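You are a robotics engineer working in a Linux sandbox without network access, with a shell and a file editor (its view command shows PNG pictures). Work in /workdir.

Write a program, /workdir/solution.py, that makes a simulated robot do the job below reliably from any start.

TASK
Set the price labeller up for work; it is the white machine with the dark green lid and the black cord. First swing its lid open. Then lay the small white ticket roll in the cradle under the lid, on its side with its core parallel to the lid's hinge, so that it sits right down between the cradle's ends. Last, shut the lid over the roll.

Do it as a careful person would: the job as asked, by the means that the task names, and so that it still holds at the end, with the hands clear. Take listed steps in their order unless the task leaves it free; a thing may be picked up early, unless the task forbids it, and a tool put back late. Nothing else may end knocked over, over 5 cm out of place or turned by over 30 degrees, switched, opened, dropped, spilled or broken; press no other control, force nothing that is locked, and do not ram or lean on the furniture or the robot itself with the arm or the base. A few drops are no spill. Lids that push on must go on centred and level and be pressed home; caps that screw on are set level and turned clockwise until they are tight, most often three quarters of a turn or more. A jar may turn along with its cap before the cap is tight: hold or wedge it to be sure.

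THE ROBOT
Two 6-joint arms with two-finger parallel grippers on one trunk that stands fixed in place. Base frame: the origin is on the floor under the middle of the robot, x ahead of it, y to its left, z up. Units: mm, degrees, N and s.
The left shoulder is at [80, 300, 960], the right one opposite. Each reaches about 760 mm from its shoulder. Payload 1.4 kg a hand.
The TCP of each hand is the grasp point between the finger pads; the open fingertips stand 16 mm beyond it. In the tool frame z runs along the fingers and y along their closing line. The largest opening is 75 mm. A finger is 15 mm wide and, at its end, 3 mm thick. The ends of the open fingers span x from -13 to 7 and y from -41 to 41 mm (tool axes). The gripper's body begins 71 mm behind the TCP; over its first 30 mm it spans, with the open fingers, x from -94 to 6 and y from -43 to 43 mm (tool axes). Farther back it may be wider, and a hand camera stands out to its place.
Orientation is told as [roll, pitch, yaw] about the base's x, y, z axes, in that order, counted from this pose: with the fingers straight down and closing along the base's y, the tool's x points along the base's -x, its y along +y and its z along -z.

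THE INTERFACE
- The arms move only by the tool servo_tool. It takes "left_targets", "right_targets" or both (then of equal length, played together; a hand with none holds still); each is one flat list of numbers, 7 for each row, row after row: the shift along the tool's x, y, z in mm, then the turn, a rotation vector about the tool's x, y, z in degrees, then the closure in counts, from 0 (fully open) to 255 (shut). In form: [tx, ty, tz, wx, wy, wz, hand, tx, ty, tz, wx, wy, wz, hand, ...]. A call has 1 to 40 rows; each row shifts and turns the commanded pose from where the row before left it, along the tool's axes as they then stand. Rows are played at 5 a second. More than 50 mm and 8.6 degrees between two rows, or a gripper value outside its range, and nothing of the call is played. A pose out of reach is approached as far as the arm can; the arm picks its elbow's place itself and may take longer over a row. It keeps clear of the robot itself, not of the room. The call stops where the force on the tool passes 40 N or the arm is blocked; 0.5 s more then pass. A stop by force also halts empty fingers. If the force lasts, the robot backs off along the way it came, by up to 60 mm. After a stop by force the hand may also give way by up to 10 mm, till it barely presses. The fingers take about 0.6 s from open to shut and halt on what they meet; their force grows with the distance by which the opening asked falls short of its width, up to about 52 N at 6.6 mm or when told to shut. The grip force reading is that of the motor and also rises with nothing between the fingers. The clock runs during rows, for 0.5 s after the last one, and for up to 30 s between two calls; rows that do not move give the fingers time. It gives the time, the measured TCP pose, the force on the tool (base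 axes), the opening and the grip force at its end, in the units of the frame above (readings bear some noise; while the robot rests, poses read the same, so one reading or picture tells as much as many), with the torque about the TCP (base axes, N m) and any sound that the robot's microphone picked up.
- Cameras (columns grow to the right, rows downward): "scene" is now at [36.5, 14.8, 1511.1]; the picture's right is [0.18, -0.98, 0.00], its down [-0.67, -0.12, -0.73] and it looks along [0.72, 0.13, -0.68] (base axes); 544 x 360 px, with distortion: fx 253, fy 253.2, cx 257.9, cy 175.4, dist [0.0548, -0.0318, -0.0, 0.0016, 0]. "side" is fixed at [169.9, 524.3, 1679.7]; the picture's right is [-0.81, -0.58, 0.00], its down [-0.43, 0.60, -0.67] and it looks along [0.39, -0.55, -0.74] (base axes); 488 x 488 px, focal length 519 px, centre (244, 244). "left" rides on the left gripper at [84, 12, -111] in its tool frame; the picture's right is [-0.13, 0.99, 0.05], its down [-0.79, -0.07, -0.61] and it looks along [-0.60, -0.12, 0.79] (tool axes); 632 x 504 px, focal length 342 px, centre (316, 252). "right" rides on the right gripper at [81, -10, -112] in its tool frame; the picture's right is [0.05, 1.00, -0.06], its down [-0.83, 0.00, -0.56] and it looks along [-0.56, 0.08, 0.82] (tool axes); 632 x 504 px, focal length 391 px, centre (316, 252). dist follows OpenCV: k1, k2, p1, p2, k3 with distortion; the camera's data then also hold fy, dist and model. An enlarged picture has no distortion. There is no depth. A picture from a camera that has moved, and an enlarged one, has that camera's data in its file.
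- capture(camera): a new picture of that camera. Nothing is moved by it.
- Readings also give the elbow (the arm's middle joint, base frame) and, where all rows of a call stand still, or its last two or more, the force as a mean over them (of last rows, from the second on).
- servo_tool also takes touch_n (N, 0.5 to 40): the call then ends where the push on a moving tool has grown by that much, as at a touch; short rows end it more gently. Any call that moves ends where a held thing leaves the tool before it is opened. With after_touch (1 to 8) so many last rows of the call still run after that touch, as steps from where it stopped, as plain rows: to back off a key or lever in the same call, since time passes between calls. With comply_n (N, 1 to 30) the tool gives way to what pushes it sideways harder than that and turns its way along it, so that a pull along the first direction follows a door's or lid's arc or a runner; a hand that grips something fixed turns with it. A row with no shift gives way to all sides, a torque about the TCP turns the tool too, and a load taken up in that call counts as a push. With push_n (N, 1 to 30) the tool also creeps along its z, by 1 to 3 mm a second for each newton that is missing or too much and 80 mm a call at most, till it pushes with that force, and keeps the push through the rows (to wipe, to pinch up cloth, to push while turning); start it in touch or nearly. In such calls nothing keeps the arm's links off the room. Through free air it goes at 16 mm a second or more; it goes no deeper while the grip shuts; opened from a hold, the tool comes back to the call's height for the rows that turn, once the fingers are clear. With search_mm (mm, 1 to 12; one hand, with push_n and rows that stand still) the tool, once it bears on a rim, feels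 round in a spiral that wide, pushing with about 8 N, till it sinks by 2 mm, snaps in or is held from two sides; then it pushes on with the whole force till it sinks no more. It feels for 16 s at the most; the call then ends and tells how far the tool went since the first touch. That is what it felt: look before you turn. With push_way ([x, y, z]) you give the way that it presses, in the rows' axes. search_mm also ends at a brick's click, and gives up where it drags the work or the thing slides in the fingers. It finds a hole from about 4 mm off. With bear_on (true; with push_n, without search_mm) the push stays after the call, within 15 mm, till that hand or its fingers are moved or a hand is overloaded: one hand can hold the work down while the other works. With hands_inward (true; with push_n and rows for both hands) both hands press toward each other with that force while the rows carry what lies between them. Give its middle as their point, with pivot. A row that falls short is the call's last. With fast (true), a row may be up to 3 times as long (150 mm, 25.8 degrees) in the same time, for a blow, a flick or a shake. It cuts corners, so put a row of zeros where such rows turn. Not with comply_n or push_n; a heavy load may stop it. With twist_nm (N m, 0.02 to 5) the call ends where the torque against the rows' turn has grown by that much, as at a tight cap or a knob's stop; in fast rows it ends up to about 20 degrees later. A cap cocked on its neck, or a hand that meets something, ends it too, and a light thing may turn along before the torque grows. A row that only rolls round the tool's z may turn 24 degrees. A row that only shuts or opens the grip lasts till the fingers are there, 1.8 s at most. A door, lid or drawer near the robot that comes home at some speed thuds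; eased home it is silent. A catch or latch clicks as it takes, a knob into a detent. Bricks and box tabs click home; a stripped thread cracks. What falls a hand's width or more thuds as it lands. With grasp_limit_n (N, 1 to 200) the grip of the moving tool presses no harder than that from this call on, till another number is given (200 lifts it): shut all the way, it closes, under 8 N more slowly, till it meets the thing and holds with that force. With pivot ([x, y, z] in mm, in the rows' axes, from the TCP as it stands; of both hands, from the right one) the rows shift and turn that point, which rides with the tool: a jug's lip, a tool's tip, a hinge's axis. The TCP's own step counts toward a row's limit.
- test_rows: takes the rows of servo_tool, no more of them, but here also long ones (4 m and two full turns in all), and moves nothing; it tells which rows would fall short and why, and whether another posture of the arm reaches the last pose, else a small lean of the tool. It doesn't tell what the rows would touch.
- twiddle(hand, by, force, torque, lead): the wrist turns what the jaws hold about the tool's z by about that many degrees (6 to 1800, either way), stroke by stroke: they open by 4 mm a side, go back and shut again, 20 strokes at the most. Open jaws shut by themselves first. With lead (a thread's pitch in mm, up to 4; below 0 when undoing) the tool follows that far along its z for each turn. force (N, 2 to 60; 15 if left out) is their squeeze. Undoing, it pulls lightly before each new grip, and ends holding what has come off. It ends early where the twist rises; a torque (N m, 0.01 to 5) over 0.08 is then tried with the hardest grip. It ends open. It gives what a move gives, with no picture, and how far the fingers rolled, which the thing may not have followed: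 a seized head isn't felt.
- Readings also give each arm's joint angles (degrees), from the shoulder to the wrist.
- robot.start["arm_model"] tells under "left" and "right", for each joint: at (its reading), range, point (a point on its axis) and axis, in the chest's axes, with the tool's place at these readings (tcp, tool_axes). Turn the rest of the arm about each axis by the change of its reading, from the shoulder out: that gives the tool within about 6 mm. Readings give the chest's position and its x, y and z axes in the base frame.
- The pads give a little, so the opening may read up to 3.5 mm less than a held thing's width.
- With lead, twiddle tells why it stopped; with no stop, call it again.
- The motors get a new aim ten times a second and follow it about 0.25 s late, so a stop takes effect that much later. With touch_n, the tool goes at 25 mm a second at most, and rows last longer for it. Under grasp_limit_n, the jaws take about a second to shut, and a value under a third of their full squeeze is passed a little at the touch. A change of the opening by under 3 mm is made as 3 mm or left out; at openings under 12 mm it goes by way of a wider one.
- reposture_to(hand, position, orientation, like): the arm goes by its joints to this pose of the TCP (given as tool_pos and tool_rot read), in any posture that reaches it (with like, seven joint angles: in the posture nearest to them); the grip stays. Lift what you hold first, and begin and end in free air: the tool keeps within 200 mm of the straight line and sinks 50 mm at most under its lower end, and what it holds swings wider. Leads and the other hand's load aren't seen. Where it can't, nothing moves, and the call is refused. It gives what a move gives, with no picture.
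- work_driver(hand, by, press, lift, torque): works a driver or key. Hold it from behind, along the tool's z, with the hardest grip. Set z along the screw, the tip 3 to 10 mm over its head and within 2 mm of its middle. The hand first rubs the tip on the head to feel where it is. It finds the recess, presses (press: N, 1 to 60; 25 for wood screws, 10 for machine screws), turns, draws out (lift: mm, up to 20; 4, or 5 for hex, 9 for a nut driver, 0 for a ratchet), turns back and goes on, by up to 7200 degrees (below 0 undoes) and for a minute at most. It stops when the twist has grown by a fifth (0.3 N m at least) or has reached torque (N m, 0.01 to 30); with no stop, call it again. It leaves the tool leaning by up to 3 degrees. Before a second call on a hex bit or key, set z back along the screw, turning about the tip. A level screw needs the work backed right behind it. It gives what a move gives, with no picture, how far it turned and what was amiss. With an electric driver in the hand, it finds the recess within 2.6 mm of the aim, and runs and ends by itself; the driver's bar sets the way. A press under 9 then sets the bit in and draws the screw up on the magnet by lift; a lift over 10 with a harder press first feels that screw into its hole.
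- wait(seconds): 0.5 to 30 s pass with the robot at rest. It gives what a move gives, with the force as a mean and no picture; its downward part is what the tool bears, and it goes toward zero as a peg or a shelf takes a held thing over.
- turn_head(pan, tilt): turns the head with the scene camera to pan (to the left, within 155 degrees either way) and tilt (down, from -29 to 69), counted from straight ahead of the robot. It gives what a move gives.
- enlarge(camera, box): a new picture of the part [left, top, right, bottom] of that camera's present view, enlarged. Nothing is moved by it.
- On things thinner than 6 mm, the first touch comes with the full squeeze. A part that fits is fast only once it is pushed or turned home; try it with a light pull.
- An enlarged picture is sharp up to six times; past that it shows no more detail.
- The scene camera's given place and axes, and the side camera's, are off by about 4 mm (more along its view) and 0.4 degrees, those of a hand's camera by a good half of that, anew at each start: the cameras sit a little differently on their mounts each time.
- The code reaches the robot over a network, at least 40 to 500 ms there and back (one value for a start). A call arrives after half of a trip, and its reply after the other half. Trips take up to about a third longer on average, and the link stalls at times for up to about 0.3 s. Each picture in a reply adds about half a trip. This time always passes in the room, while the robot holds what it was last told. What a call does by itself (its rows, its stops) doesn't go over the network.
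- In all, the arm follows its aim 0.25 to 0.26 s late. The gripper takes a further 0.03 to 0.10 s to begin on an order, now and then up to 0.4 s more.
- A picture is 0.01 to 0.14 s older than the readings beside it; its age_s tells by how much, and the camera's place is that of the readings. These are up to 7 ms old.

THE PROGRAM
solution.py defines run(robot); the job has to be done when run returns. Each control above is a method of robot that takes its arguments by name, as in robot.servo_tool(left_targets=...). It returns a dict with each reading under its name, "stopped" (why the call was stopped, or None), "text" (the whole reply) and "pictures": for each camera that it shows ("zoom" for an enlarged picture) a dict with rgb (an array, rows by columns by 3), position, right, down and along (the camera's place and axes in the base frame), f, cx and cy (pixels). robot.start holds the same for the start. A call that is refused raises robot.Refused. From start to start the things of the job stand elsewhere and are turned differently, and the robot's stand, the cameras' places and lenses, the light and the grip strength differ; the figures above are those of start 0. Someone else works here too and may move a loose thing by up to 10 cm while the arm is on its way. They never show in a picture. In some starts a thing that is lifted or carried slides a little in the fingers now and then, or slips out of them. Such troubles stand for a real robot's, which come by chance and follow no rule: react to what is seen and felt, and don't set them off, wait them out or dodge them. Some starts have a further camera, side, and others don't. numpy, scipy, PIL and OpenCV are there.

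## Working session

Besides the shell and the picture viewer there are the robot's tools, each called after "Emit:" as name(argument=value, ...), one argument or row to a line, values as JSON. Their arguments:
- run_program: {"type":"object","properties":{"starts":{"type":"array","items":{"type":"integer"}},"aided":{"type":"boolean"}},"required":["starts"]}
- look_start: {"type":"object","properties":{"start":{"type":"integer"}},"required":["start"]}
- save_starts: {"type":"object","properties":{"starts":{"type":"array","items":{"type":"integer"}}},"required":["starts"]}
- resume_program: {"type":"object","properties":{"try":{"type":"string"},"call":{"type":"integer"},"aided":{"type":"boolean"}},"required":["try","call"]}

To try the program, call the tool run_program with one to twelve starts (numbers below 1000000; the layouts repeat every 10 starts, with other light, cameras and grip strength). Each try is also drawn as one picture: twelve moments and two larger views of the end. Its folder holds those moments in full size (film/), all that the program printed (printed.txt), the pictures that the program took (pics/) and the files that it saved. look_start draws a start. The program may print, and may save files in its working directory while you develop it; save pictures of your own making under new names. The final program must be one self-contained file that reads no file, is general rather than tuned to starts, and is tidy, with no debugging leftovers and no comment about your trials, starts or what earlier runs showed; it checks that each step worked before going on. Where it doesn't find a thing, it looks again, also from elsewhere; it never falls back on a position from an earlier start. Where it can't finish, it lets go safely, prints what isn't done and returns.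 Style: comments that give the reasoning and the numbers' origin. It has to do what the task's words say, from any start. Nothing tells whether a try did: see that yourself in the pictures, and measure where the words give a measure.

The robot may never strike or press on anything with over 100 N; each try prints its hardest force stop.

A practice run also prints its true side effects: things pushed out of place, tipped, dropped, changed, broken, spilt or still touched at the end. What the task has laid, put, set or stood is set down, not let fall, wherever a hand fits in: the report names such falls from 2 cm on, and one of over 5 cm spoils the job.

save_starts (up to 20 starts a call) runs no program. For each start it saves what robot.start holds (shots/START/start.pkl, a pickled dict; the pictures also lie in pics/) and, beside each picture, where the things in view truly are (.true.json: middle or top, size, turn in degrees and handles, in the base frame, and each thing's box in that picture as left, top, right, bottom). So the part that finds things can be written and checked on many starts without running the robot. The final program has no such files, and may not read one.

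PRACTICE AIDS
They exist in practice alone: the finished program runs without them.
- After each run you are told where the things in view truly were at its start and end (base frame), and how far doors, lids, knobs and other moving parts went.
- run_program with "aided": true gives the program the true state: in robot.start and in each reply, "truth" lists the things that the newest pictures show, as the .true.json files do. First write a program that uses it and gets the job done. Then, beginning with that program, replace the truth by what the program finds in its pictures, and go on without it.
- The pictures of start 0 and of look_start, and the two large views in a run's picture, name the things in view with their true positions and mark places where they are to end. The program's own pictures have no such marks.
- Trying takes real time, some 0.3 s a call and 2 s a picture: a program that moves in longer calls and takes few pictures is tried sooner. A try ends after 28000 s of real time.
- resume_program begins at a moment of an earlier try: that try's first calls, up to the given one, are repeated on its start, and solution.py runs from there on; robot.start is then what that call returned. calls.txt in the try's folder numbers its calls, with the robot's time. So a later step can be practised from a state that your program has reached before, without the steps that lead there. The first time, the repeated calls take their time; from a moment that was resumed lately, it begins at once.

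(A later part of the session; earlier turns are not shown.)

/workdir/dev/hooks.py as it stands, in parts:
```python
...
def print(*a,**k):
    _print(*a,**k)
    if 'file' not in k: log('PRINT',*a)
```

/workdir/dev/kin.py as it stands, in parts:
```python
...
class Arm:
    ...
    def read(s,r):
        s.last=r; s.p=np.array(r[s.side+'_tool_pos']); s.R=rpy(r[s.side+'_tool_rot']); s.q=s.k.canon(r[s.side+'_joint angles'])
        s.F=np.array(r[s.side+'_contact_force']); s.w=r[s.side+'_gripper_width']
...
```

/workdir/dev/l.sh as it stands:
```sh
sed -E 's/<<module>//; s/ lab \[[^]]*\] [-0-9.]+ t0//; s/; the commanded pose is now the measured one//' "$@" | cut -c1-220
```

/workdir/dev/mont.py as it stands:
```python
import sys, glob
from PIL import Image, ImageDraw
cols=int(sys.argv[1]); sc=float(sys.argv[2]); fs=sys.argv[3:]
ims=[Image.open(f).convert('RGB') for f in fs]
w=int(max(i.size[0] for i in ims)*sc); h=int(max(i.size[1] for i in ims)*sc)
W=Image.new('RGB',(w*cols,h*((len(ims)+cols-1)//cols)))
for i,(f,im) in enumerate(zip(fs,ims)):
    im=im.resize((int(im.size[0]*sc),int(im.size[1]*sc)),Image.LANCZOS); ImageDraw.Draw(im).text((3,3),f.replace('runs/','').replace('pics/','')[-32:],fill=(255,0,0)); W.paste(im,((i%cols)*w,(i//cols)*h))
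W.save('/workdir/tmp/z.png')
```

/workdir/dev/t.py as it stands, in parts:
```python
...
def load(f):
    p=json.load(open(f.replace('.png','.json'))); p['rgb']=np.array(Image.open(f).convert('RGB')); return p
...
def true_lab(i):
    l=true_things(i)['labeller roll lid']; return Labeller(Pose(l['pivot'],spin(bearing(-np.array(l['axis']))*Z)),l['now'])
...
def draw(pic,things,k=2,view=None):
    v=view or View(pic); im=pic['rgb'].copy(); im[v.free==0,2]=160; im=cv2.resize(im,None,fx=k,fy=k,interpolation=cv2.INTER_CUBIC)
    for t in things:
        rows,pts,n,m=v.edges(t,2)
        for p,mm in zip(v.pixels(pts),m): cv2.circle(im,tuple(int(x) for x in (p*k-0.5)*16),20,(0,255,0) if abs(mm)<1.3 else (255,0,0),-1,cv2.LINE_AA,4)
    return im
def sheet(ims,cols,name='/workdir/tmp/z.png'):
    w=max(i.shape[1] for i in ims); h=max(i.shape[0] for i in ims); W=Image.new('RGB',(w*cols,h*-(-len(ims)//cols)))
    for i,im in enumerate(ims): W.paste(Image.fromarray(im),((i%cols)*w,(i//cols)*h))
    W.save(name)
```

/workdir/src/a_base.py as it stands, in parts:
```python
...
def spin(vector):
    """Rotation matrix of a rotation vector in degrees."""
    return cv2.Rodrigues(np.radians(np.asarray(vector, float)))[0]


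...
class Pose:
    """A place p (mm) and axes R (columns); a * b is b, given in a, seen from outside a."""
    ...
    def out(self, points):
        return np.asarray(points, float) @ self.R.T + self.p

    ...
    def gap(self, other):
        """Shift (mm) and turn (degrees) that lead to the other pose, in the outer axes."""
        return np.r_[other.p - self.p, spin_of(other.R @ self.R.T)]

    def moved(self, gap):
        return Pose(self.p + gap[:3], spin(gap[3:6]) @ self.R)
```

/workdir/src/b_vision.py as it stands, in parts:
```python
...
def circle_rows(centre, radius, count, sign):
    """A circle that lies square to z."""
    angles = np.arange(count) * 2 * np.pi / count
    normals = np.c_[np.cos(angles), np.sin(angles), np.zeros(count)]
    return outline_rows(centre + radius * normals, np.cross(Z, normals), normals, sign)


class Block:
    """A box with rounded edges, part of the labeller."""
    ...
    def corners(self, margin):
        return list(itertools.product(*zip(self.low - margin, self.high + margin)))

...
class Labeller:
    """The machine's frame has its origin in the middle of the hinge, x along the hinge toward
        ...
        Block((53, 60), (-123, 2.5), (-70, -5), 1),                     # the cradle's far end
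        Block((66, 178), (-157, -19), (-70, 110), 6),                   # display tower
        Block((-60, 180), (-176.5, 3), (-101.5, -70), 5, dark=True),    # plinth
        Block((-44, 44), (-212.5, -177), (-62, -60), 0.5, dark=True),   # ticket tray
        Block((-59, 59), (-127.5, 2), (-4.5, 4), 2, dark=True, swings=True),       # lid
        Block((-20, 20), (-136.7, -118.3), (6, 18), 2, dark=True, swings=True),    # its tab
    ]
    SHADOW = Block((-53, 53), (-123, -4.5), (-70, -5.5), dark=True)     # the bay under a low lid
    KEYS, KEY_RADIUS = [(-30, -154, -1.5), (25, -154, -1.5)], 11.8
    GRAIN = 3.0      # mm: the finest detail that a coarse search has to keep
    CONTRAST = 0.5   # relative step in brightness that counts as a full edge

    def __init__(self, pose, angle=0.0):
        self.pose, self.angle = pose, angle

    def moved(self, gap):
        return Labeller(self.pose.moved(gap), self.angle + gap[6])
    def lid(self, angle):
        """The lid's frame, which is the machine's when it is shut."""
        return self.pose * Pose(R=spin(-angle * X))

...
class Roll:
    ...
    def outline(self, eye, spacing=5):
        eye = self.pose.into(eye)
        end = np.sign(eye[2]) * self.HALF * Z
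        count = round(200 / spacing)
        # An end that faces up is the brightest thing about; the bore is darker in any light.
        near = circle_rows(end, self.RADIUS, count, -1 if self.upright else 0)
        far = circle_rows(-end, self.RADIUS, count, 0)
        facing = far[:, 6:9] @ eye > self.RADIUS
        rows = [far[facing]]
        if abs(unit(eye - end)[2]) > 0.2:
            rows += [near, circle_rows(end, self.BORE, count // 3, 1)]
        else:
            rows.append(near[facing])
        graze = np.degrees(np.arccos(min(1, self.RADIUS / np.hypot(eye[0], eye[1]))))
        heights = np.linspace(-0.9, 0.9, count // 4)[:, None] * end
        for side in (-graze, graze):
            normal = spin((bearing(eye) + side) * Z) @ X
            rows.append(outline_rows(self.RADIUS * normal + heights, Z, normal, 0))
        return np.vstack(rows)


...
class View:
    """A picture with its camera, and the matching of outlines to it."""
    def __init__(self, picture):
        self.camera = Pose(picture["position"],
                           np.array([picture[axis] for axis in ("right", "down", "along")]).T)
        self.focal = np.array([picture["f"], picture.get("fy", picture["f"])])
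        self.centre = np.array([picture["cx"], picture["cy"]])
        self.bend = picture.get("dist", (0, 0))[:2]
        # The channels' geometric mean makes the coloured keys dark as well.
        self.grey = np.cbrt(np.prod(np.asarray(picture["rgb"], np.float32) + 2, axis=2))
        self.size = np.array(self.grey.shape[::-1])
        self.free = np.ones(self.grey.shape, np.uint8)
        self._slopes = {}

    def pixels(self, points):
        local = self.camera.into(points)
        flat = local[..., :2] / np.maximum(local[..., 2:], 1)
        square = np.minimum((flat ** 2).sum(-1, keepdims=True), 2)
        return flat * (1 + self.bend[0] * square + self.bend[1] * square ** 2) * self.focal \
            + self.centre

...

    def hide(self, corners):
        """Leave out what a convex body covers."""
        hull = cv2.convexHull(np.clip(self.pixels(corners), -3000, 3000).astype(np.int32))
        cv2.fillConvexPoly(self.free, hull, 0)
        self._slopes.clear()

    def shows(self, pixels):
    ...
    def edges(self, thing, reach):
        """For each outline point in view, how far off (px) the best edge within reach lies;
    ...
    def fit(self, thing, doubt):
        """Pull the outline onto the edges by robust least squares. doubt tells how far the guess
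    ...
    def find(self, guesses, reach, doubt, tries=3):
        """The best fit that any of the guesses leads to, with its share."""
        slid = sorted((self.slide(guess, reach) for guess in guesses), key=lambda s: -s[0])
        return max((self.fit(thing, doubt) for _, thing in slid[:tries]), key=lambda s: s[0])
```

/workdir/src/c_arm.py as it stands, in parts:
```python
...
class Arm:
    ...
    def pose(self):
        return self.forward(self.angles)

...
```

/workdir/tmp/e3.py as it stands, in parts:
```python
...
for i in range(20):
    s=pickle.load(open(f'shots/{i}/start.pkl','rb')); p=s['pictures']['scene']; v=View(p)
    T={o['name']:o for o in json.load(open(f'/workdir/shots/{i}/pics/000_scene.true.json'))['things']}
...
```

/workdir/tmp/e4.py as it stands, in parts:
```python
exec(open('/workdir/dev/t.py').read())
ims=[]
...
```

```bash
cd /workdir; for s in 9 5 1 6; do echo == $s; sh dev/l.sh runs/016_start$s/log.txt | grep -E '^(wanted|roll|plan|at|in bay|hold|sight roll|PRINT|press|HEAD)|stopped|grip<lay|<pull_tray at .* w [0-9]?[0-9]\.' | sed -E 's/ F \[[^]]*\]//; s/ @\[[^]]*\]//' | grep -v 'w 40' | cut -c1-150; done
```

```text
== 9
HEAD machine [777.4  74.  965.9] -6.6 -0.1
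wanted 38 allowed 38.0
r 25.2 grip<pull_tray at [ 727.  -115.8  910.1] lag [-3.  -1.1 -3.1] w 12.9 lid -0.0 roll [487, 0, 890] t0
r 28.4 move<pull_tray at [678.8 -92.4 911. ] lag [ 18.9 -23.5  12.9] w 10.1 lid -0.0 roll [487, 0, 890] t0
HEAD machine [765.9  82.9 964. ] -15.4 0.0
wanted 20 allowed 11.51171557085858
r 54.5 grip<pull_tray at [684.4 -90.1 921. ] lag [-1.1  0.1  1.8] w 26.9 lid -0.0 roll [487, 0, 890] t0
PRINT Looking again: the fingers didn't find the ticket tray.
HEAD machine [765.9  82.9 964. ] -15.4 0.0
wanted 20 allowed 11.506720373539249
r 80.4 grip<pull_tray at [683.3 -92.9 918.5] lag [-2.1 -0.5  2.2] w 26.0 lid -0.0 roll [487, 0, 890] t0
PRINT Looking again: the fingers didn't find the ticket tray.
HEAD machine [765.9  82.9 964. ] -15.4 0.0
l 115.8 spring_catch<open_lid at [ 713.5  -33.  1209. ] lag [0. 0. 0.] w 0.0 lid 51.2 roll [487, 0, 890] t0 stopped in row 12 (left hand): the held th
PRINT Looking again: the tab slipped from the fingers.
HEAD machine [778.2  67.9 968.1] -23.2 9.2
PRINT Looking again: the fingers didn't find the lid's tab.
HEAD machine [781.6  69.6 968.1] -24.1 6.8
PRINT Looking again: the hand's camera doesn't show the machine where it was.
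HEAD machine [781.3  69.6 968.3] -24.1 6.8
PRINT Looking again: the hand's camera doesn't show the machine where it was.
HEAD machine [781.5  69.6 968.2] -24.1 6.8
PRINT Not done: the lid isn't open.
== 5
HEAD machine [760.2 111.9 970. ] 2.5 10.3
wanted 28 allowed 38.0
r 26.1 grip<pull_tray at [ 772.9 -101.   912.4] lag [-0.1 -2.1  4.1] w 13.3 lid 10.0 roll [504, -40, 891] t0
r 29.8 move<pull_tray at [722.5 -85.1 909.1] lag [ 18.7 -17.7   9.2] w 11.5 lid 9.8 roll [504, -40, 891] t0
HEAD machine [749.3 123.7 969.7] -7.4 9.8
wanted 0 allowed 11.697325267413294
HEAD machine [751.3 125.5 969.2] -7.9 104.0
in bay 0.42 [-14.6 -80.1 -42. ] [0.23, 0.97, 0.03]
roll [479.5 -37.5 892.7] [ 0. -0.  1.] [inf, inf] [-38.7  37.8  74.1  33.1  -0.8   1.1]
sight roll 0.63 [11.2 -1.   2.  -0.9  0.2  0. ]
sight roll 0.36 [ 0.3  1.  11.   0.3  0.7  0. ]
PRINT Looking again: the roll is no longer where it was.
HEAD machine [751.4 125.5 969.2] -7.9 104.1
in bay 0.42 [-16.2 -79.  -42. ] [0.16, 0.99, 0.04]
roll [479.6 -37.5 892.7] [ 0. -0.  1.] [inf, inf] [-38.7  37.8  74.1  33.1  -0.8   1.1]
sight roll 0.66 [12.6  2.2  1.  -0.  -0.5 -0. ]
sight roll 0.34 [-0.2  2.1 10.2 -1.3 -1.7 -0. ]
PRINT Looking again: the roll is no longer where it was.
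HEAD machine [751.4 125.4 969.1] -7.9 104.1
in bay 0.23 [ 47.6 -84.7 -42. ] [1.0, 0.05, -0.06]
roll [479.6 -37.5 892.6] [ 0. -0.  1.] [inf, inf] [-38.7  37.8  74.1  33.1  -0.8   1.1]
sight roll 0.64 [10.8  2.6  0.8 -0.2 -0.   0. ]
sight roll 0.32 [ 0.2  0.9 12.8  0.5  0.1  0. ]
PRINT Looking again: the roll is no longer where it was.
HEAD machine [751.4 125.5 969.1] -7.9 104.1
in bay 0.5 [-22.4 -82.9 -42. ] [0.03, 1.0, -0.03]
roll [479.6 -37.5 892.6] [ 0. -0.  1.] [inf, inf] [-38.7  37.8  74.1  33.1  -0.8   1.1]
sight roll 0.62 [11.4  3.2  0.6 -0.  -0.3 -0. ]
sight roll 0.36 [ 1.   0.4 10.3  2.3  2.8  0. ]
PRINT Looking again: the roll is no longer where it was.
HEAD machine [751.2 125.4 969.3] -7.9 104.0
in bay 0.4 [-13.9 -80.8 -42. ] [0.24, 0.97, 0.01]
roll [479.5 -37.5 892.8] [ 0. -0.  1.] [inf, inf] [-38.7  37.8  74.1  33.1  -0.8   1.1]
sight roll 0.63 [12.3  3.3  1.1 -0.1 -0.3  0. ]
sight roll 0.42 [ 0.8 -0.  12.1  0.4  0.6 -0. ]
PRINT Looking again: the roll is no longer where it was.
HEAD machine [751.4 125.5 969.1] -7.9 104.1
in bay 0.48 [-22.5 -83.  -42. ] [0.04, 1.0, -0.04]
roll [479.6 -37.5 892.6] [ 0. -0.  1.] [inf, inf] [-38.7  37.8  74.1  33.1  -0.8   1.1]
sight roll 0.64 [10.3  3.   0.9  0.2 -0.3 -0. ]
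sight roll 0.42 [ 1.5  1.5 13.7 -0.1  0.5  0. ]
PRINT Looking again: the roll is no longer where it was.
HEAD machine [751.3 125.4 969.2] -7.9 104.0
in bay 0.38 [-14.9 -80.2 -42. ] [0.22, 0.98, 0.05]
roll [479.6 -37.5 892.7] [ 0. -0.  1.] [inf, inf] [-38.7  37.8  74.1  33.1  -0.8   1.1]
sight roll 0.61 [10.9  2.3  1.  -0.3 -0.4  0. ]
sight roll 0.41 [ 0.6  0.4  7.5 -0.4  0.5 -0. ]
PRINT Looking again: the roll is no longer where it was.
HEAD machine [751.5 125.5 969. ] -7.9 104.1
in bay 0.48 [-14.8 -80.4 -42. ] [0.23, 0.97, 0.02]
roll [479.7 -37.6 892.5] [ 0. -0.  1.] [inf, inf] [-38.7  37.8  74.1  33.1  -0.8   1.1]
sight roll 0.63 [9.3 3.5 0.  0.  0.2 0. ]
sight roll 0.42 [ 1.2  0.9 12.6  1.   0.8 -0. ]
PRINT Looking again: the roll is no longer where it was.
HEAD machine [751.4 125.4 969.1] -7.9 104.1
in bay 0.48 [-22.4 -83.1 -42. ] [0.05, 1.0, -0.05]
PRINT Not done: the roll isn't in the cradle.
== 1
HEAD machine [760.7 135.6 972.2] -6.3 -0.2
wanted 0 allowed 38.0
HEAD machine [763.6 137.  970.6] -6.4 106.0
in bay 0.34 [ 49.7 -38.2 -42. ] [-0.53, 0.84, 0.02]
roll [482.1  10.9 894.1] [0. 0. 1.] [inf, inf] [-35.1  31.5  83.9  29.7   2.9  -4.1]
sight roll 0.42 [ -7.1  11.2 -13.2   0.2  -0.3   0. ]
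PRINT Looking again: the roll is no longer where it was.
HEAD machine [763.7 137.  970.5] -6.5 106.0
in bay 0.0 [-24.8 -90.3 -42. ] [0.0, 1.0, 0.0]
roll [482.1  10.9 894. ] [0. 0. 1.] [inf, inf] [-35.   31.5  83.9  29.7   2.9  -4.1]
sight roll 0.46 [ -7.6  11.2 -13.1   0.2  -0.4   0. ]
PRINT Looking again: the roll is no longer where it was.
HEAD machine [763.7 137.  970.5] -6.5 106.0
in bay 0.33 [ 48.9 -42.3 -42. ] [-0.28, 0.96, -0.03]
roll [482.1  10.9 894. ] [0. 0. 1.] [inf, inf] [-35.   31.5  83.9  29.7   2.9  -4.1]
sight roll 0.65 [-7.1 10.4  3.9  0.1 -0.1  0. ]
sight roll 0.46 [0.9 1.3 5.5 0.6 1.4 0. ]
PRINT Looking again: the roll is no longer where it was.
HEAD machine [763.7 137.  970.5] -6.5 106.0
in bay 0.0 [-24.1 -89.7 -42. ] [0.06, 1.0, -0.05]
roll [482.1  10.9 894. ] [0. 0. 1.] [inf, inf] [-35.   31.5  83.9  29.7   2.9  -4.1]
sight roll 0.39 [ -7.4  11.9 -13.7  -0.4  -1.9   0.1]
PRINT Looking again: the roll is no longer where it was.
HEAD machine [763.7 137.  970.5] -6.5 106.0
in bay 0.26 [ 50.  -36.8 -42. ] [-0.53, 0.85, 0.03]
roll [482.1  10.9 894. ] [0. 0. 1.] [inf, inf] [-35.   31.5  83.9  29.7   2.9  -4.1]
sight roll 0.39 [ -7.5  10.9 -13.2  -0.1  -0.9   0. ]
PRINT Looking again: the roll is no longer where it was.
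HEAD machine [763.7 137.  970.5] -6.5 106.0
in bay 0.25 [ 51.5 -35.  -42. ] [-0.5, 0.86, 0.06]
roll [482.1  10.9 894. ] [0. 0. 1.] [inf, inf] [-35.   31.5  83.9  29.7   2.9  -4.1]
sight roll 0.44 [ -7.9  12.  -14.2   0.1  -0.5   0. ]
PRINT Looking again: the roll is no longer where it was.
HEAD machine [763.7 137.  970.5] -6.5 106.0
in bay 0.33 [ 51.8 -40.3 -42. ] [-0.29, 0.96, 0.0]
roll [482.1  10.9 894. ] [0. 0. 1.] [inf, inf] [-35.   31.5  83.9  29.7   2.9  -4.1]
sight roll 0.44 [ -6.9  11.9 -13.   -0.6  -2.    0.1]
PRINT Looking again: the roll is no longer where it was.
HEAD machine [763.7 137.  970.5] -6.5 106.0
in bay 0.26 [ 49.8 -36.2 -42. ] [-0.57, 0.82, 0.05]
roll [482.1  10.9 894. ] [0. 0. 1.] [inf, inf] [-35.   31.5  83.9  29.7   2.9  -4.1]
sight roll 0.44 [ -7.6  11.7 -13.8   1.    1.3  -0. ]
PRINT Looking again: the roll is no longer where it was.
HEAD machine [763.8 137.  970.5] -6.5 106.0
in bay 0.38 [ 47.7 -41.6 -42. ] [-0.29, 0.96, 0.0]
PRINT Not done: the roll isn't in the cradle.
== 6
HEAD machine [773.3 220.5 954.4] 6.7 11.2
wanted 6 allowed 38.0
r 20.0 move<pull_tray at [682.7 -23.7 958.8] lag [ 1.6 -2.5  9.8] w 39.9 lid 10.9 roll [487, 92, 880] t0
r 22.1 move<pull_tray at [705.7   8.1 920.3] lag [ 0.5 -2.4  8.3] w 39.9 lid 10.9 roll [487, 92, 880] t0
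r 25.2 move<pull_tray at [745.9  25.1 909.1] lag [ 1.4 -4.2  8.4] w 39.9 lid 10.9 roll [487, 92, 880] t0
r 28.3 grip<pull_tray at [745.4  26.  905.6] lag [ 0.9 -3.1  4.9] w 9.3 lid 10.9 roll [487, 92, 880] t0
r 30.8 move<pull_tray at [722.9  36.1 902.4] lag [ 13.2 -12.5  10.4] w 8.4 lid 10.8 roll [487, 92, 880] t0
HEAD machine [770.6 224.8 954.9] 3.9 10.9
wanted 0 allowed 31.171679304926265
HEAD machine [770.2 225.2 955.3] 3.7 101.0
in bay 0.42 [-25.7 -78.8 -42. ] [0.09, 0.99, -0.07]
roll [488.1  92.1 878.8] [ 0. -0.  1.] [18.5, inf, inf] [ -17.4   41.1   67.4   68.5   -9.5 -107.7]
sight roll 0.92 [-0.6 -0.1  3.1 -0.9  0.1  0. ]
sight roll 0.79 [ 1.   1.  -0.9 -0.2 -0.  -0. ]
HEAD machine [770.5 225.3 955.1] 3.7 101.1
in bay 0.18 [ 44.9 -87.6 -42. ] [1.0, 0.03, -0.02]
roll [447.6 192.8 878.6] [ 0. -0.  1.] [15.9, 18.5, inf, inf] [-21.3  33.5  77.4  69.   -0.   68.7]
sight roll 0.83 [-2.8  5.   2.5  0.3  0.  -0. ]
sight roll 0.81 [0.2 1.3 0.1 0.1 0.  0. ]
hold 0.85 [-0.1 -2.1  0.6 -0.   0.1  0. ] [-0.5 -3.  30.1]
plan 18.75796560819935 [-15.9 -65.  -12.4] [ 0.9  0.  -0.4] [ 12.1 -68.  -23.2]
hold 0.97 [ 0.1  1.   0.7  0.2 -0.3  0. ] [-0.4 -2.  30.7]
plan 18.164422430259265 [-20.8 -65.  -11.7] [ 0.9  0.  -0.4] [  7.4 -67.  -23.8]
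at [-21.6 -65.3 -13.8]
l 128.3 grip<lay_roll at [758.  154.6 950.2] lag [ 5.5 -1.8 14.8] w 66.0 lid 101.0 roll [778, 161, 914] t90
HEAD machine [770.6 225.4 954.4] 3.9 101.1
in bay 0.98 [  4.4 -63.3 -42. ] [1.0, 0.08, 0.0]
press 18
HEAD machine [770.8 226.7 954.7] 3.1 -0.3
```

```bash
cd /workdir && sh dev/l.sh runs/016_start9/log.txt | grep -E 'sight|->|tug|spring|grip<open|move<open' | sed -E 's/ roll \[[^]]*\] t0//' | cut -c1-150 | sed -n '3,32p'; python3 dev/mont.py 3 0.7 $(ls runs/016_start9/pics/*_right.png | sed -n '2,3p') $(ls runs/016_start9/pics/*_zoom.png | tail -n 1) $(ls runs/016_start5/pics/*_left.png | tail -n 2) $(ls runs/016_start1/pics/*_left.png | tail -n 1)
```

```text
sight 0.6 [-0.1 12.2  4.2 -0.7  0.1  1.6] -0.0
   -> [785.9  78.4 974.7] [-0.2 -1.4  1.1]
sight 0.8 [19.5 13.3 -0.1 -0.2  0.1 -0.5] 0.4
   -> [785.6  99.2 964.7] [-2.8  2.2  0.2]
sight 0.57 [ 6.4  5.2  9.4  0.2  1.1 -0.6] -0.2
   -> [770.6  91.6 980.6] [-1.4 -0.9  0.3]
sight 0.81 [19.5 15.9 -0.3 -0.   0.1  0. ] 0.4
   -> [785.9  98.8 964.3] [-2.9  2.2  0.3]
sight 0.63 [ 3.8  8.5 18.9  0.3 -0.5  0.3] -0.1
   -> [770.5  89.6 977.7] [-0.8 -1.3  0.3]
sight 0.82 [20.4 15.9  0.8  0.1 -0.  -0.1] 0.4
   -> [786.1  98.9 964.7] [-2.9  2.2  0.2]
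l 94.4 move<open_lid at [ 732.4  -18.3 1018.9] lag [-3.9 -1.2  4.2] F [-12.7   6.1  -1.6] w 46.0 lid -0.0 @[767, 89, 966]
l 96.1 move<open_lid at [739.6 -20.1 983.6] lag [ 3.5 -3.2 35.2] F [-11.8   5.9   2.3] w 46.0 lid -0.0 @[767, 89, 966]
l 97.1 grip<open_lid at [741.2 -16.9 984. ] lag [ 4.8 -0.1 35.5] F [-9.2  3.1  2.8] w 18.6 lid -0.0 @[767, 89, 966]
tug 8
l 99.5 spring_catch<open_lid at [740.7 -19.1 988.4] lag [ -2.3   9.  -45.9] F [ 0.4 -0.7  0. ] w 18.6 lid 0.0 @[767, 89, 966]
tug 11
l 102.1 spring_catch<open_lid at [741.  -18.5 988.9] lag [ -2.2   9.5 -44.8] F [ 7.6 -3.5 -0.3] w 18.6 lid 0.0 @[767, 88, 967]
tug 13
l 105.1 spring_catch<open_lid at [739.4 -19.3 988.9] lag [ -3.8   9.3 -44.7] F [-2.7  0.6 -2.4] w 18.6 lid 0.1 @[767, 89, 967]
tug 15
l 108.5 spring_catch<open_lid at [739.1 -21.1 988.9] lag [ -4.3   6.9 -45.7] F [ 4.3 -2.5 -0.4] w 18.6 lid 0.0 @[765, 87, 966]
tug 17
l 112.5 spring_catch<open_lid at [739.5 -21.2 987.7] lag [ -3.4   7.2 -46.5] F [13.7 -7.6 -2.7] w 18.6 lid 0.1 @[765, 87, 966]
tug 20
l 115.8 spring_catch<open_lid at [ 713.5  -33.  1209. ] lag [0. 0. 0.] F [-0.4  0.1  0. ] w 0.0 lid 51.2 @[783, 74, 966] stopped in row 12 (left hand)
sight 0.45 [15.7 24.2  1.   0.4  2.1  1.3] -1.3
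   -> [802.9  83.7 981.2] [-5.   1.4  1.3]
l 131.5 move<open_lid at [ 725.3  -15.4 1060.3] lag [-4.  -4.6 10. ] F [-10.8   5.4  -1.9] w 46.0 lid 51.8 @[783, 74, 966]
```

View /workdir/tmp/z.png

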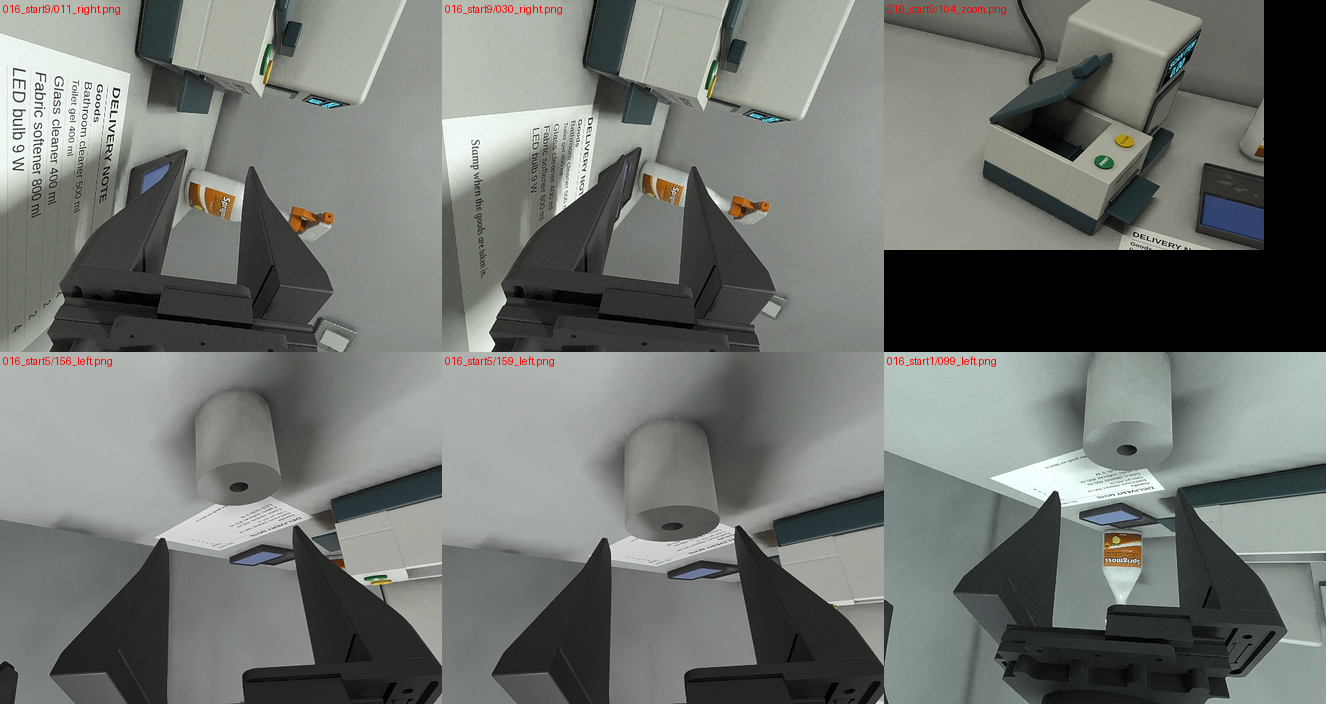

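```bash
cd /workdir && cat > tmp/e5.py <<'E'
exec(open('/workdir/dev/t.py').read())
def log(*a): print(*a)
ims=[]
Zs=sorted(glob.glob('runs/016_start9/pics/*_zoom.png'))
for f,P,yaw in ((Zs[-1],(781.5,69.6,968.2),-24.1),(Zs[-4],(778.2,67.9,968.1),-23.2),(Zs[0],(777.4,74,965.9),-6.6),('runs/015_start28/pics/052_zoom.png',(747.8,308,956.6),5.1),(sorted(glob.glob('runs/010_start0/pics/*_zoom.png'))[-1],(745.4,151.3,960.7),-2.4)):
    p=load(f); v=View(p); out=[];o2=[]
    for a in range(0,106,5):
        s,m=v.fit(Labeller(Pose(P,spin(yaw*Z)),a),(5,5,5,.5,.5,2,10))
        rows,_,_,mm=v.edges(m,2); lid=rows[:,10]>0; hit=np.abs(mm)<1.3
        out.append(f'{m.angle:.0f}:{s:.2f}/{hit[lid].mean():.2f}')
    print(' '.join(out))
    ims.append(draw(p,[Labeller(Pose(P,spin(yaw*Z)),43 if not ims else 52)],1))
sheet(ims[:2],2)
E
python3 tmp/e5.py
```

```text
4:0.60/0.49 4:0.60/0.49 7:0.62/0.47 9:0.61/0.41 9:0.61/0.42 31:0.60/0.36 34:0.61/0.42 35:0.61/0.42 42:0.58/0.44 43:0.58/0.47 43:0.58/0.48 43:0.58/0.47 43:0.58/0.43 64:0.46/0.07 69:0.46/0.05 77:0.46/0.04 79:0.46/0.05 89:0.46/0.03 98:0.47/0.03 98:0.47/0.03 98:0.47/0.03 105:0.47/0.01
4:0.59/0.50 4:0.59/0.50 9:0.61/0.44 9:0.61/0.44 16:0.60/0.38 21:0.60/0.38 21:0.60/0.38 38:0.59/0.37 40:0.54/0.32 44:0.54/0.32 51:0.57/0.46 52:0.58/0.44 52:0.57/0.44 66:0.47/0.07 70:0.46/0.04 77:0.46/0.05 80:0.47/0.05 86:0.47/0.02 98:0.48/0.04 98:0.48/0.04 98:0.48/0.04 103:0.48/0.01
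-0:0.80/0.91 -0:0.80/0.91 -0:0.80/0.91 16:0.57/0.41 0:0.79/0.92 16:0.57/0.39 16:0.57/0.39 14:0.57/0.37 16:0.57/0.39 40:0.49/0.24 30:0.55/0.35 52:0.47/0.23 57:0.47/0.23 63:0.47/0.24 65:0.47/0.23 76:0.46/0.24 80:0.40/0.09 81:0.41/0.09 90:0.41/0.09 90:0.41/0.09 97:0.39/0.03 101:0.40/0.04
2:0.56/0.19 7:0.61/0.22 12:0.61/0.09 12:0.60/0.09 12:0.61/0.09 12:0.60/0.09 28:0.59/0.01 35:0.59/0.03 40:0.58/0.03 63:0.52/0.07 66:0.52/0.16 66:0.52/0.16 66:0.53/0.16 66:0.53/0.19 70:0.55/0.22 78:0.57/0.26 80:0.56/0.25 89:0.56/0.24 93:0.58/0.28 98:0.57/0.26 106:0.74/0.89 106:0.74/0.89
4:0.76/0.75 4:0.75/0.73 4:0.75/0.73 4:0.75/0.73 4:0.75/0.73 20:0.63/0.41 20:0.63/0.41 28:0.62/0.37 28:0.62/0.37 43:0.53/0.24 48:0.52/0.23 53:0.52/0.23 58:0.53/0.23 63:0.53/0.24 72:0.49/0.19 72:0.50/0.23 81:0.48/0.14 81:0.49/0.14 85:0.45/0.03 94:0.44/0.02 95:0.44/0.02 105:0.44/0.01
```

```bash
cd /workdir && python3 - <<'E'
s=open('src/b_vision.py').read()
s=s.replace('''        self.grey = np.cbrt(np.prod(np.asarray(picture["rgb"], np.float32) + 2, axis=2))
''','''        self.rgb = np.asarray(picture["rgb"], np.float32) + 2
        self.grey = np.cbrt(np.prod(self.rgb, axis=2))  # this mean makes the coloured keys dark
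''').replace('''        # The channels' geometric mean makes the coloured keys dark as well.
''','')
s=s.replace('''    def hide(self, corners):
        """Leave out what a convex body covers."""
        hull = cv2.convexHull(np.clip(self.pixels(corners), -3000, 3000).astype(np.int32))
        cv2.fillConvexPoly(self.free, hull, 0)
        self._slopes.clear()
''','''    def covered(self, corners):
        """The pixels that a convex body covers."""
        hull = cv2.convexHull(np.clip(self.pixels(corners), -3000, 3000).astype(np.int32))
        return cv2.fillConvexPoly(np.zeros_like(self.free), hull, 1) > 0

    def hide(self, corners):
        self.free[self.covered(corners)] = 0
        self._slopes.clear()
''')
s+='''
    def lid_angle(self, machine):
        """The angle, to about 3 degrees, at which the lid covers most of what is as green as the
        plinth. Edges alone would take the shadow under a half open lid for a shut one."""
        red, green, blue = np.log(cv2.GaussianBlur(self.rgb, (0, 0), 1.0)).transpose(2, 0, 1)
        tint = (green + blue) / 2 - red
        plinth, wall = (np.median(tint[self.covered(machine.pose.out(patch.corners(0)))])
                        for patch in Labeller.SWATCHES)
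        vote = np.clip((tint - wall) / (plinth - wall), 0, 1) - 0.5

        def score(angle):
            plate, tab = (self.covered(machine.lid(angle).out(block.corners(0)))
                          for block in Labeller.BLOCKS if block.swings)
            return vote[plate | tab].sum()

        return max(range(0, Labeller.FULLY_OPEN + 1, 3), key=score)
'''
s=s.replace('''    KEYS, KEY_RADIUS''','''    SWATCHES = [Block((-60, -60), (-160, -15), z) for z in ((-94, -77), (-60, -15))]  # green, white
    KEYS, KEY_RADIUS''')
s=s.replace('''        # An end that faces up is the brightest thing about; the bore is darker in any light.
        near = circle_rows(end, self.RADIUS, count, -1 if self.upright else 0)
''','''        # Paper is lighter or darker than the bench as the shadows fall; the bore is always dark.
        near = circle_rows(end, self.RADIUS, count, 0)
''')
open('src/b_vision.py','w').write(s)
E
cat > tmp/e5.py <<'E'
exec(open('/workdir/dev/t.py').read())
def log(*a): print(*a)
Zs=sorted(glob.glob('runs/016_start9/pics/*_zoom.png'))
for f,P,yaw in ((Zs[-1],(781.5,69.6,968.2),-24.1),(Zs[-4],(778.2,67.9,968.1),-23.2),(Zs[0],(777.4,74,965.9),-6.6),('runs/015_start28/pics/052_zoom.png',(747.8,308,956.6),5.1),(sorted(glob.glob('runs/010_start0/pics/*_zoom.png'))[-1],(745.4,151.3,960.7),-2.4)):
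    print(View(load(f)).lid_angle(Labeller(Pose(P,spin(yaw*Z)))),end=' ')
print()
for i in range(20):
    s=pickle.load(open(f'shots/{i}/start.pkl','rb')); v=View(s['pictures']['scene']); g=true_lab(i)
    sh,m=v.find([g],30,[30,30,15,1,1,8,10]); print((v.lid_angle(m),round(m.angle)),end=' ')
E
python3 tmp/e5.py; python3 tmp/e3.py | cut -d'|' -f2 | sed 's/np.float64//g' | paste - - 
```

```text
42 51 0 105 6 
(9, 10) (0, 1) (15, 18) (3, 1) (3, 1) (9, 11) (9, 12) (3, 1) (3, 1) (0, 1) (9, 10) (3, 1) (15, 17) (3, 1) (3, 1) (12, 11) (9, 12) (3, 1) (3, 1) (3, 1)  [-3.8 -3.2 -0.5] [(0.75)] [(0.58), (0.51)] 0.05	 [-3.9 -2.1 -0.5] [(0.8)] [(0.58), (0.54)] 0.05
 [12.6 -2.1  0.5] [(0.76)] [(0.59), (0.53)] 0.05	 [2.4 6.1 0.5] [(0.84)] [(0.55), (0.52)] 0.06
 [6.  4.9 0.5] [(0.81)] [(0.51), (0.49)] 0.05	 [-4.5  4.7  0.5] [(0.76)] [(0.52), (0.52)] 0.05
 [ 2.8  1.2 -0.5] [(0.81)] [(0.51), (0.45)] 0.05	 [-1.5  3.8 -0.5] [(0.81)] [(0.53), (0.52)] 0.05
 [-1.6  5.7 -0.5] [(0.81)] [(0.57), (0.54)] 0.05	 [-1.5 -4.8 -0.5] [(0.8)] [(0.55), (0.49)] 0.05
 [ 1.1 -2.3 -0.5] [(0.8)] [(0.52), (0.51)] 0.05	 [ 3.3  1.2 -0.5] [(0.78)] [(0.61), (0.56)] 0.05
 [-3.5 -3.3  0.5] [(0.8)] [(0.55), (0.54)] 0.06	 [ 9.1 -2.9  0.5] [(0.86)] [(0.52), (0.51)] 0.06
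 [10.3 11.3  0.5] [(0.78)] [(0.61), (0.5)] 0.05	 [-5.1  8.3  0.5] [(0.79)] [(0.53), (0.52)] 0.05
 [ 8.8 -0.7 -0.5] [(0.78)] [(0.48), (0.46)] 0.05	 [ 2.1  2.  -0.5] [(0.82)] [(0.58), (0.58)] 0.05
 [ 5.3 -3.1 -0.5] [(0.78)] [(0.56), (0.55)] 0.05	 [ 5.1 -4.8 -0.5] [(0.8)] [(0.56), (0.5)] 0.05
```

```bash
cd /workdir && cat > tmp/e6.py <<'E'
exec(open('/workdir/dev/t.py').read())
ims=[]
for f,P,yaw in (('011',(777.4,74,965.9),-6.6),('030',(765.9,82.9,964.),-15.4)):
    p=load(f'runs/016_start9/pics/{f}_right.png'); v=View(p); g=Labeller(Pose(P,spin(yaw*Z)),0)
    s,m=v.find([g.moved(np.r_[0,0,0,t,0,0,0]) for t in (-4,0,4)],35,(30,30,30,5,5,5,3)); print(s,g.pose.gap(m.pose))
    ims.append(draw(p,[m],2)[:380,340:940])
sheet(ims,2)
E
python3 tmp/e6.py;  sh dev/l.sh runs/016_start9/log.txt | grep -E '^r ' | sed -E 's/ roll \[[^]]*\] t0//' | cut -c1-150 | sed -n '2,16p'
```

```text
0.6173469387755102 [-0.7 12.5  3.6 -0.7  0.   1.7]
0.584070796460177 [-1.6 13.9  5.  -0.5  1.2  1.1]
r 19.0 move<pull_tray at [ 633.6 -143.9  967.8] lag [ 1.5 -3.5  7.7] F [0.4 0.  1.6] w 40.0 lid -0.0 @[781, 81, 966]
r 20.2 move<pull_tray at [ 686.2 -129.5  931.8] lag [-1.4 -5.3  6.2] F [-9.1 -2.2  3. ] w 40.0 lid -0.0 @[781, 81, 966]
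r 21.0 move<settle at [ 687.3 -123.5  924. ] lag [-1.4 -4.5  5.2] F [-9.6 -2.5  1.6] w 40.0 lid -0.0 @[781, 81, 966]
r 22.4 move<pull_tray at [ 728.5 -114.6  921.8] lag [-1.5 -0.8  7.3] F [-8.8 -0.5  1.8] w 40.0 lid -0.0 @[781, 81, 966]
r 25.2 grip<pull_tray at [ 727.  -115.8  910.1] lag [-3.  -1.1 -3.1] F [-2.2 -1.  -0.3] w 12.9 lid -0.0 @[781, 81, 966]
r 28.4 move<pull_tray at [678.8 -92.4 911. ] lag [ 18.9 -23.5  12.9] F [12.   1.1 -0.7] w 10.1 lid -0.0 @[767, 89, 966]
r 29.2 let_go<bring_within_reach at [679.8 -95.4 909.8] lag [ 1.  -3.1 -0.7] F [-2.7  0.2 -0.5] w 10.1 lid -0.0 @[767, 89, 966]
r 30.2 grip<let_go at [680.1 -96.2 909.8] lag [ 1.1 -3.5 -0.6] F [-2.3 -0.3 -0.4] w 36.1 lid -0.0 @[767, 89, 966]
r 35.1 withdraw<let_go at [ 431.8 -299.  1043.7] lag [ 1.6  0.8 -6.3] F [-3.8  2.3 -4.1] w 36.1 lid -0.0 @[767, 89, 966]
r 49.5 move<pull_tray at [ 591.7 -106.8  963.6] lag [ 2.2 -0.5  6.3] F [ 2.7 -0.3  3.1] w 40.2 lid -0.0 @[767, 89, 966]
r 50.7 move<pull_tray at [642.3 -93.2 937.3] lag [0.1 1.1 6.7] F [-7.9 -2.1  2.3] w 40.2 lid -0.0 @[767, 89, 966]
r 51.5 move<settle at [642.  -94.5 929.3] lag [ 0.1 -0.1  4.4] F [-3.2 -1.   1. ] w 40.2 lid -0.0 @[767, 89, 966]
r 52.9 move<pull_tray at [685.1 -90.5 925.6] lag [-0.6 -0.2  5.6] F [-9.6 -2.5  3.1] w 40.2 lid -0.0 @[767, 89, 966]
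r 54.5 grip<pull_tray at [684.4 -90.1 921. ] lag [-1.1  0.1  1.8] F [-6.9 -2.   0.5] w 26.9 lid -0.0 @[767, 89, 966]
r 55.3 let_go<bring_within_reach at [684.3 -89.9 921.2] lag [-0.3  0.1  0.5] F [-4.7 -2.1  1.3] w 26.7 lid -0.0 @[767, 89, 966]
```

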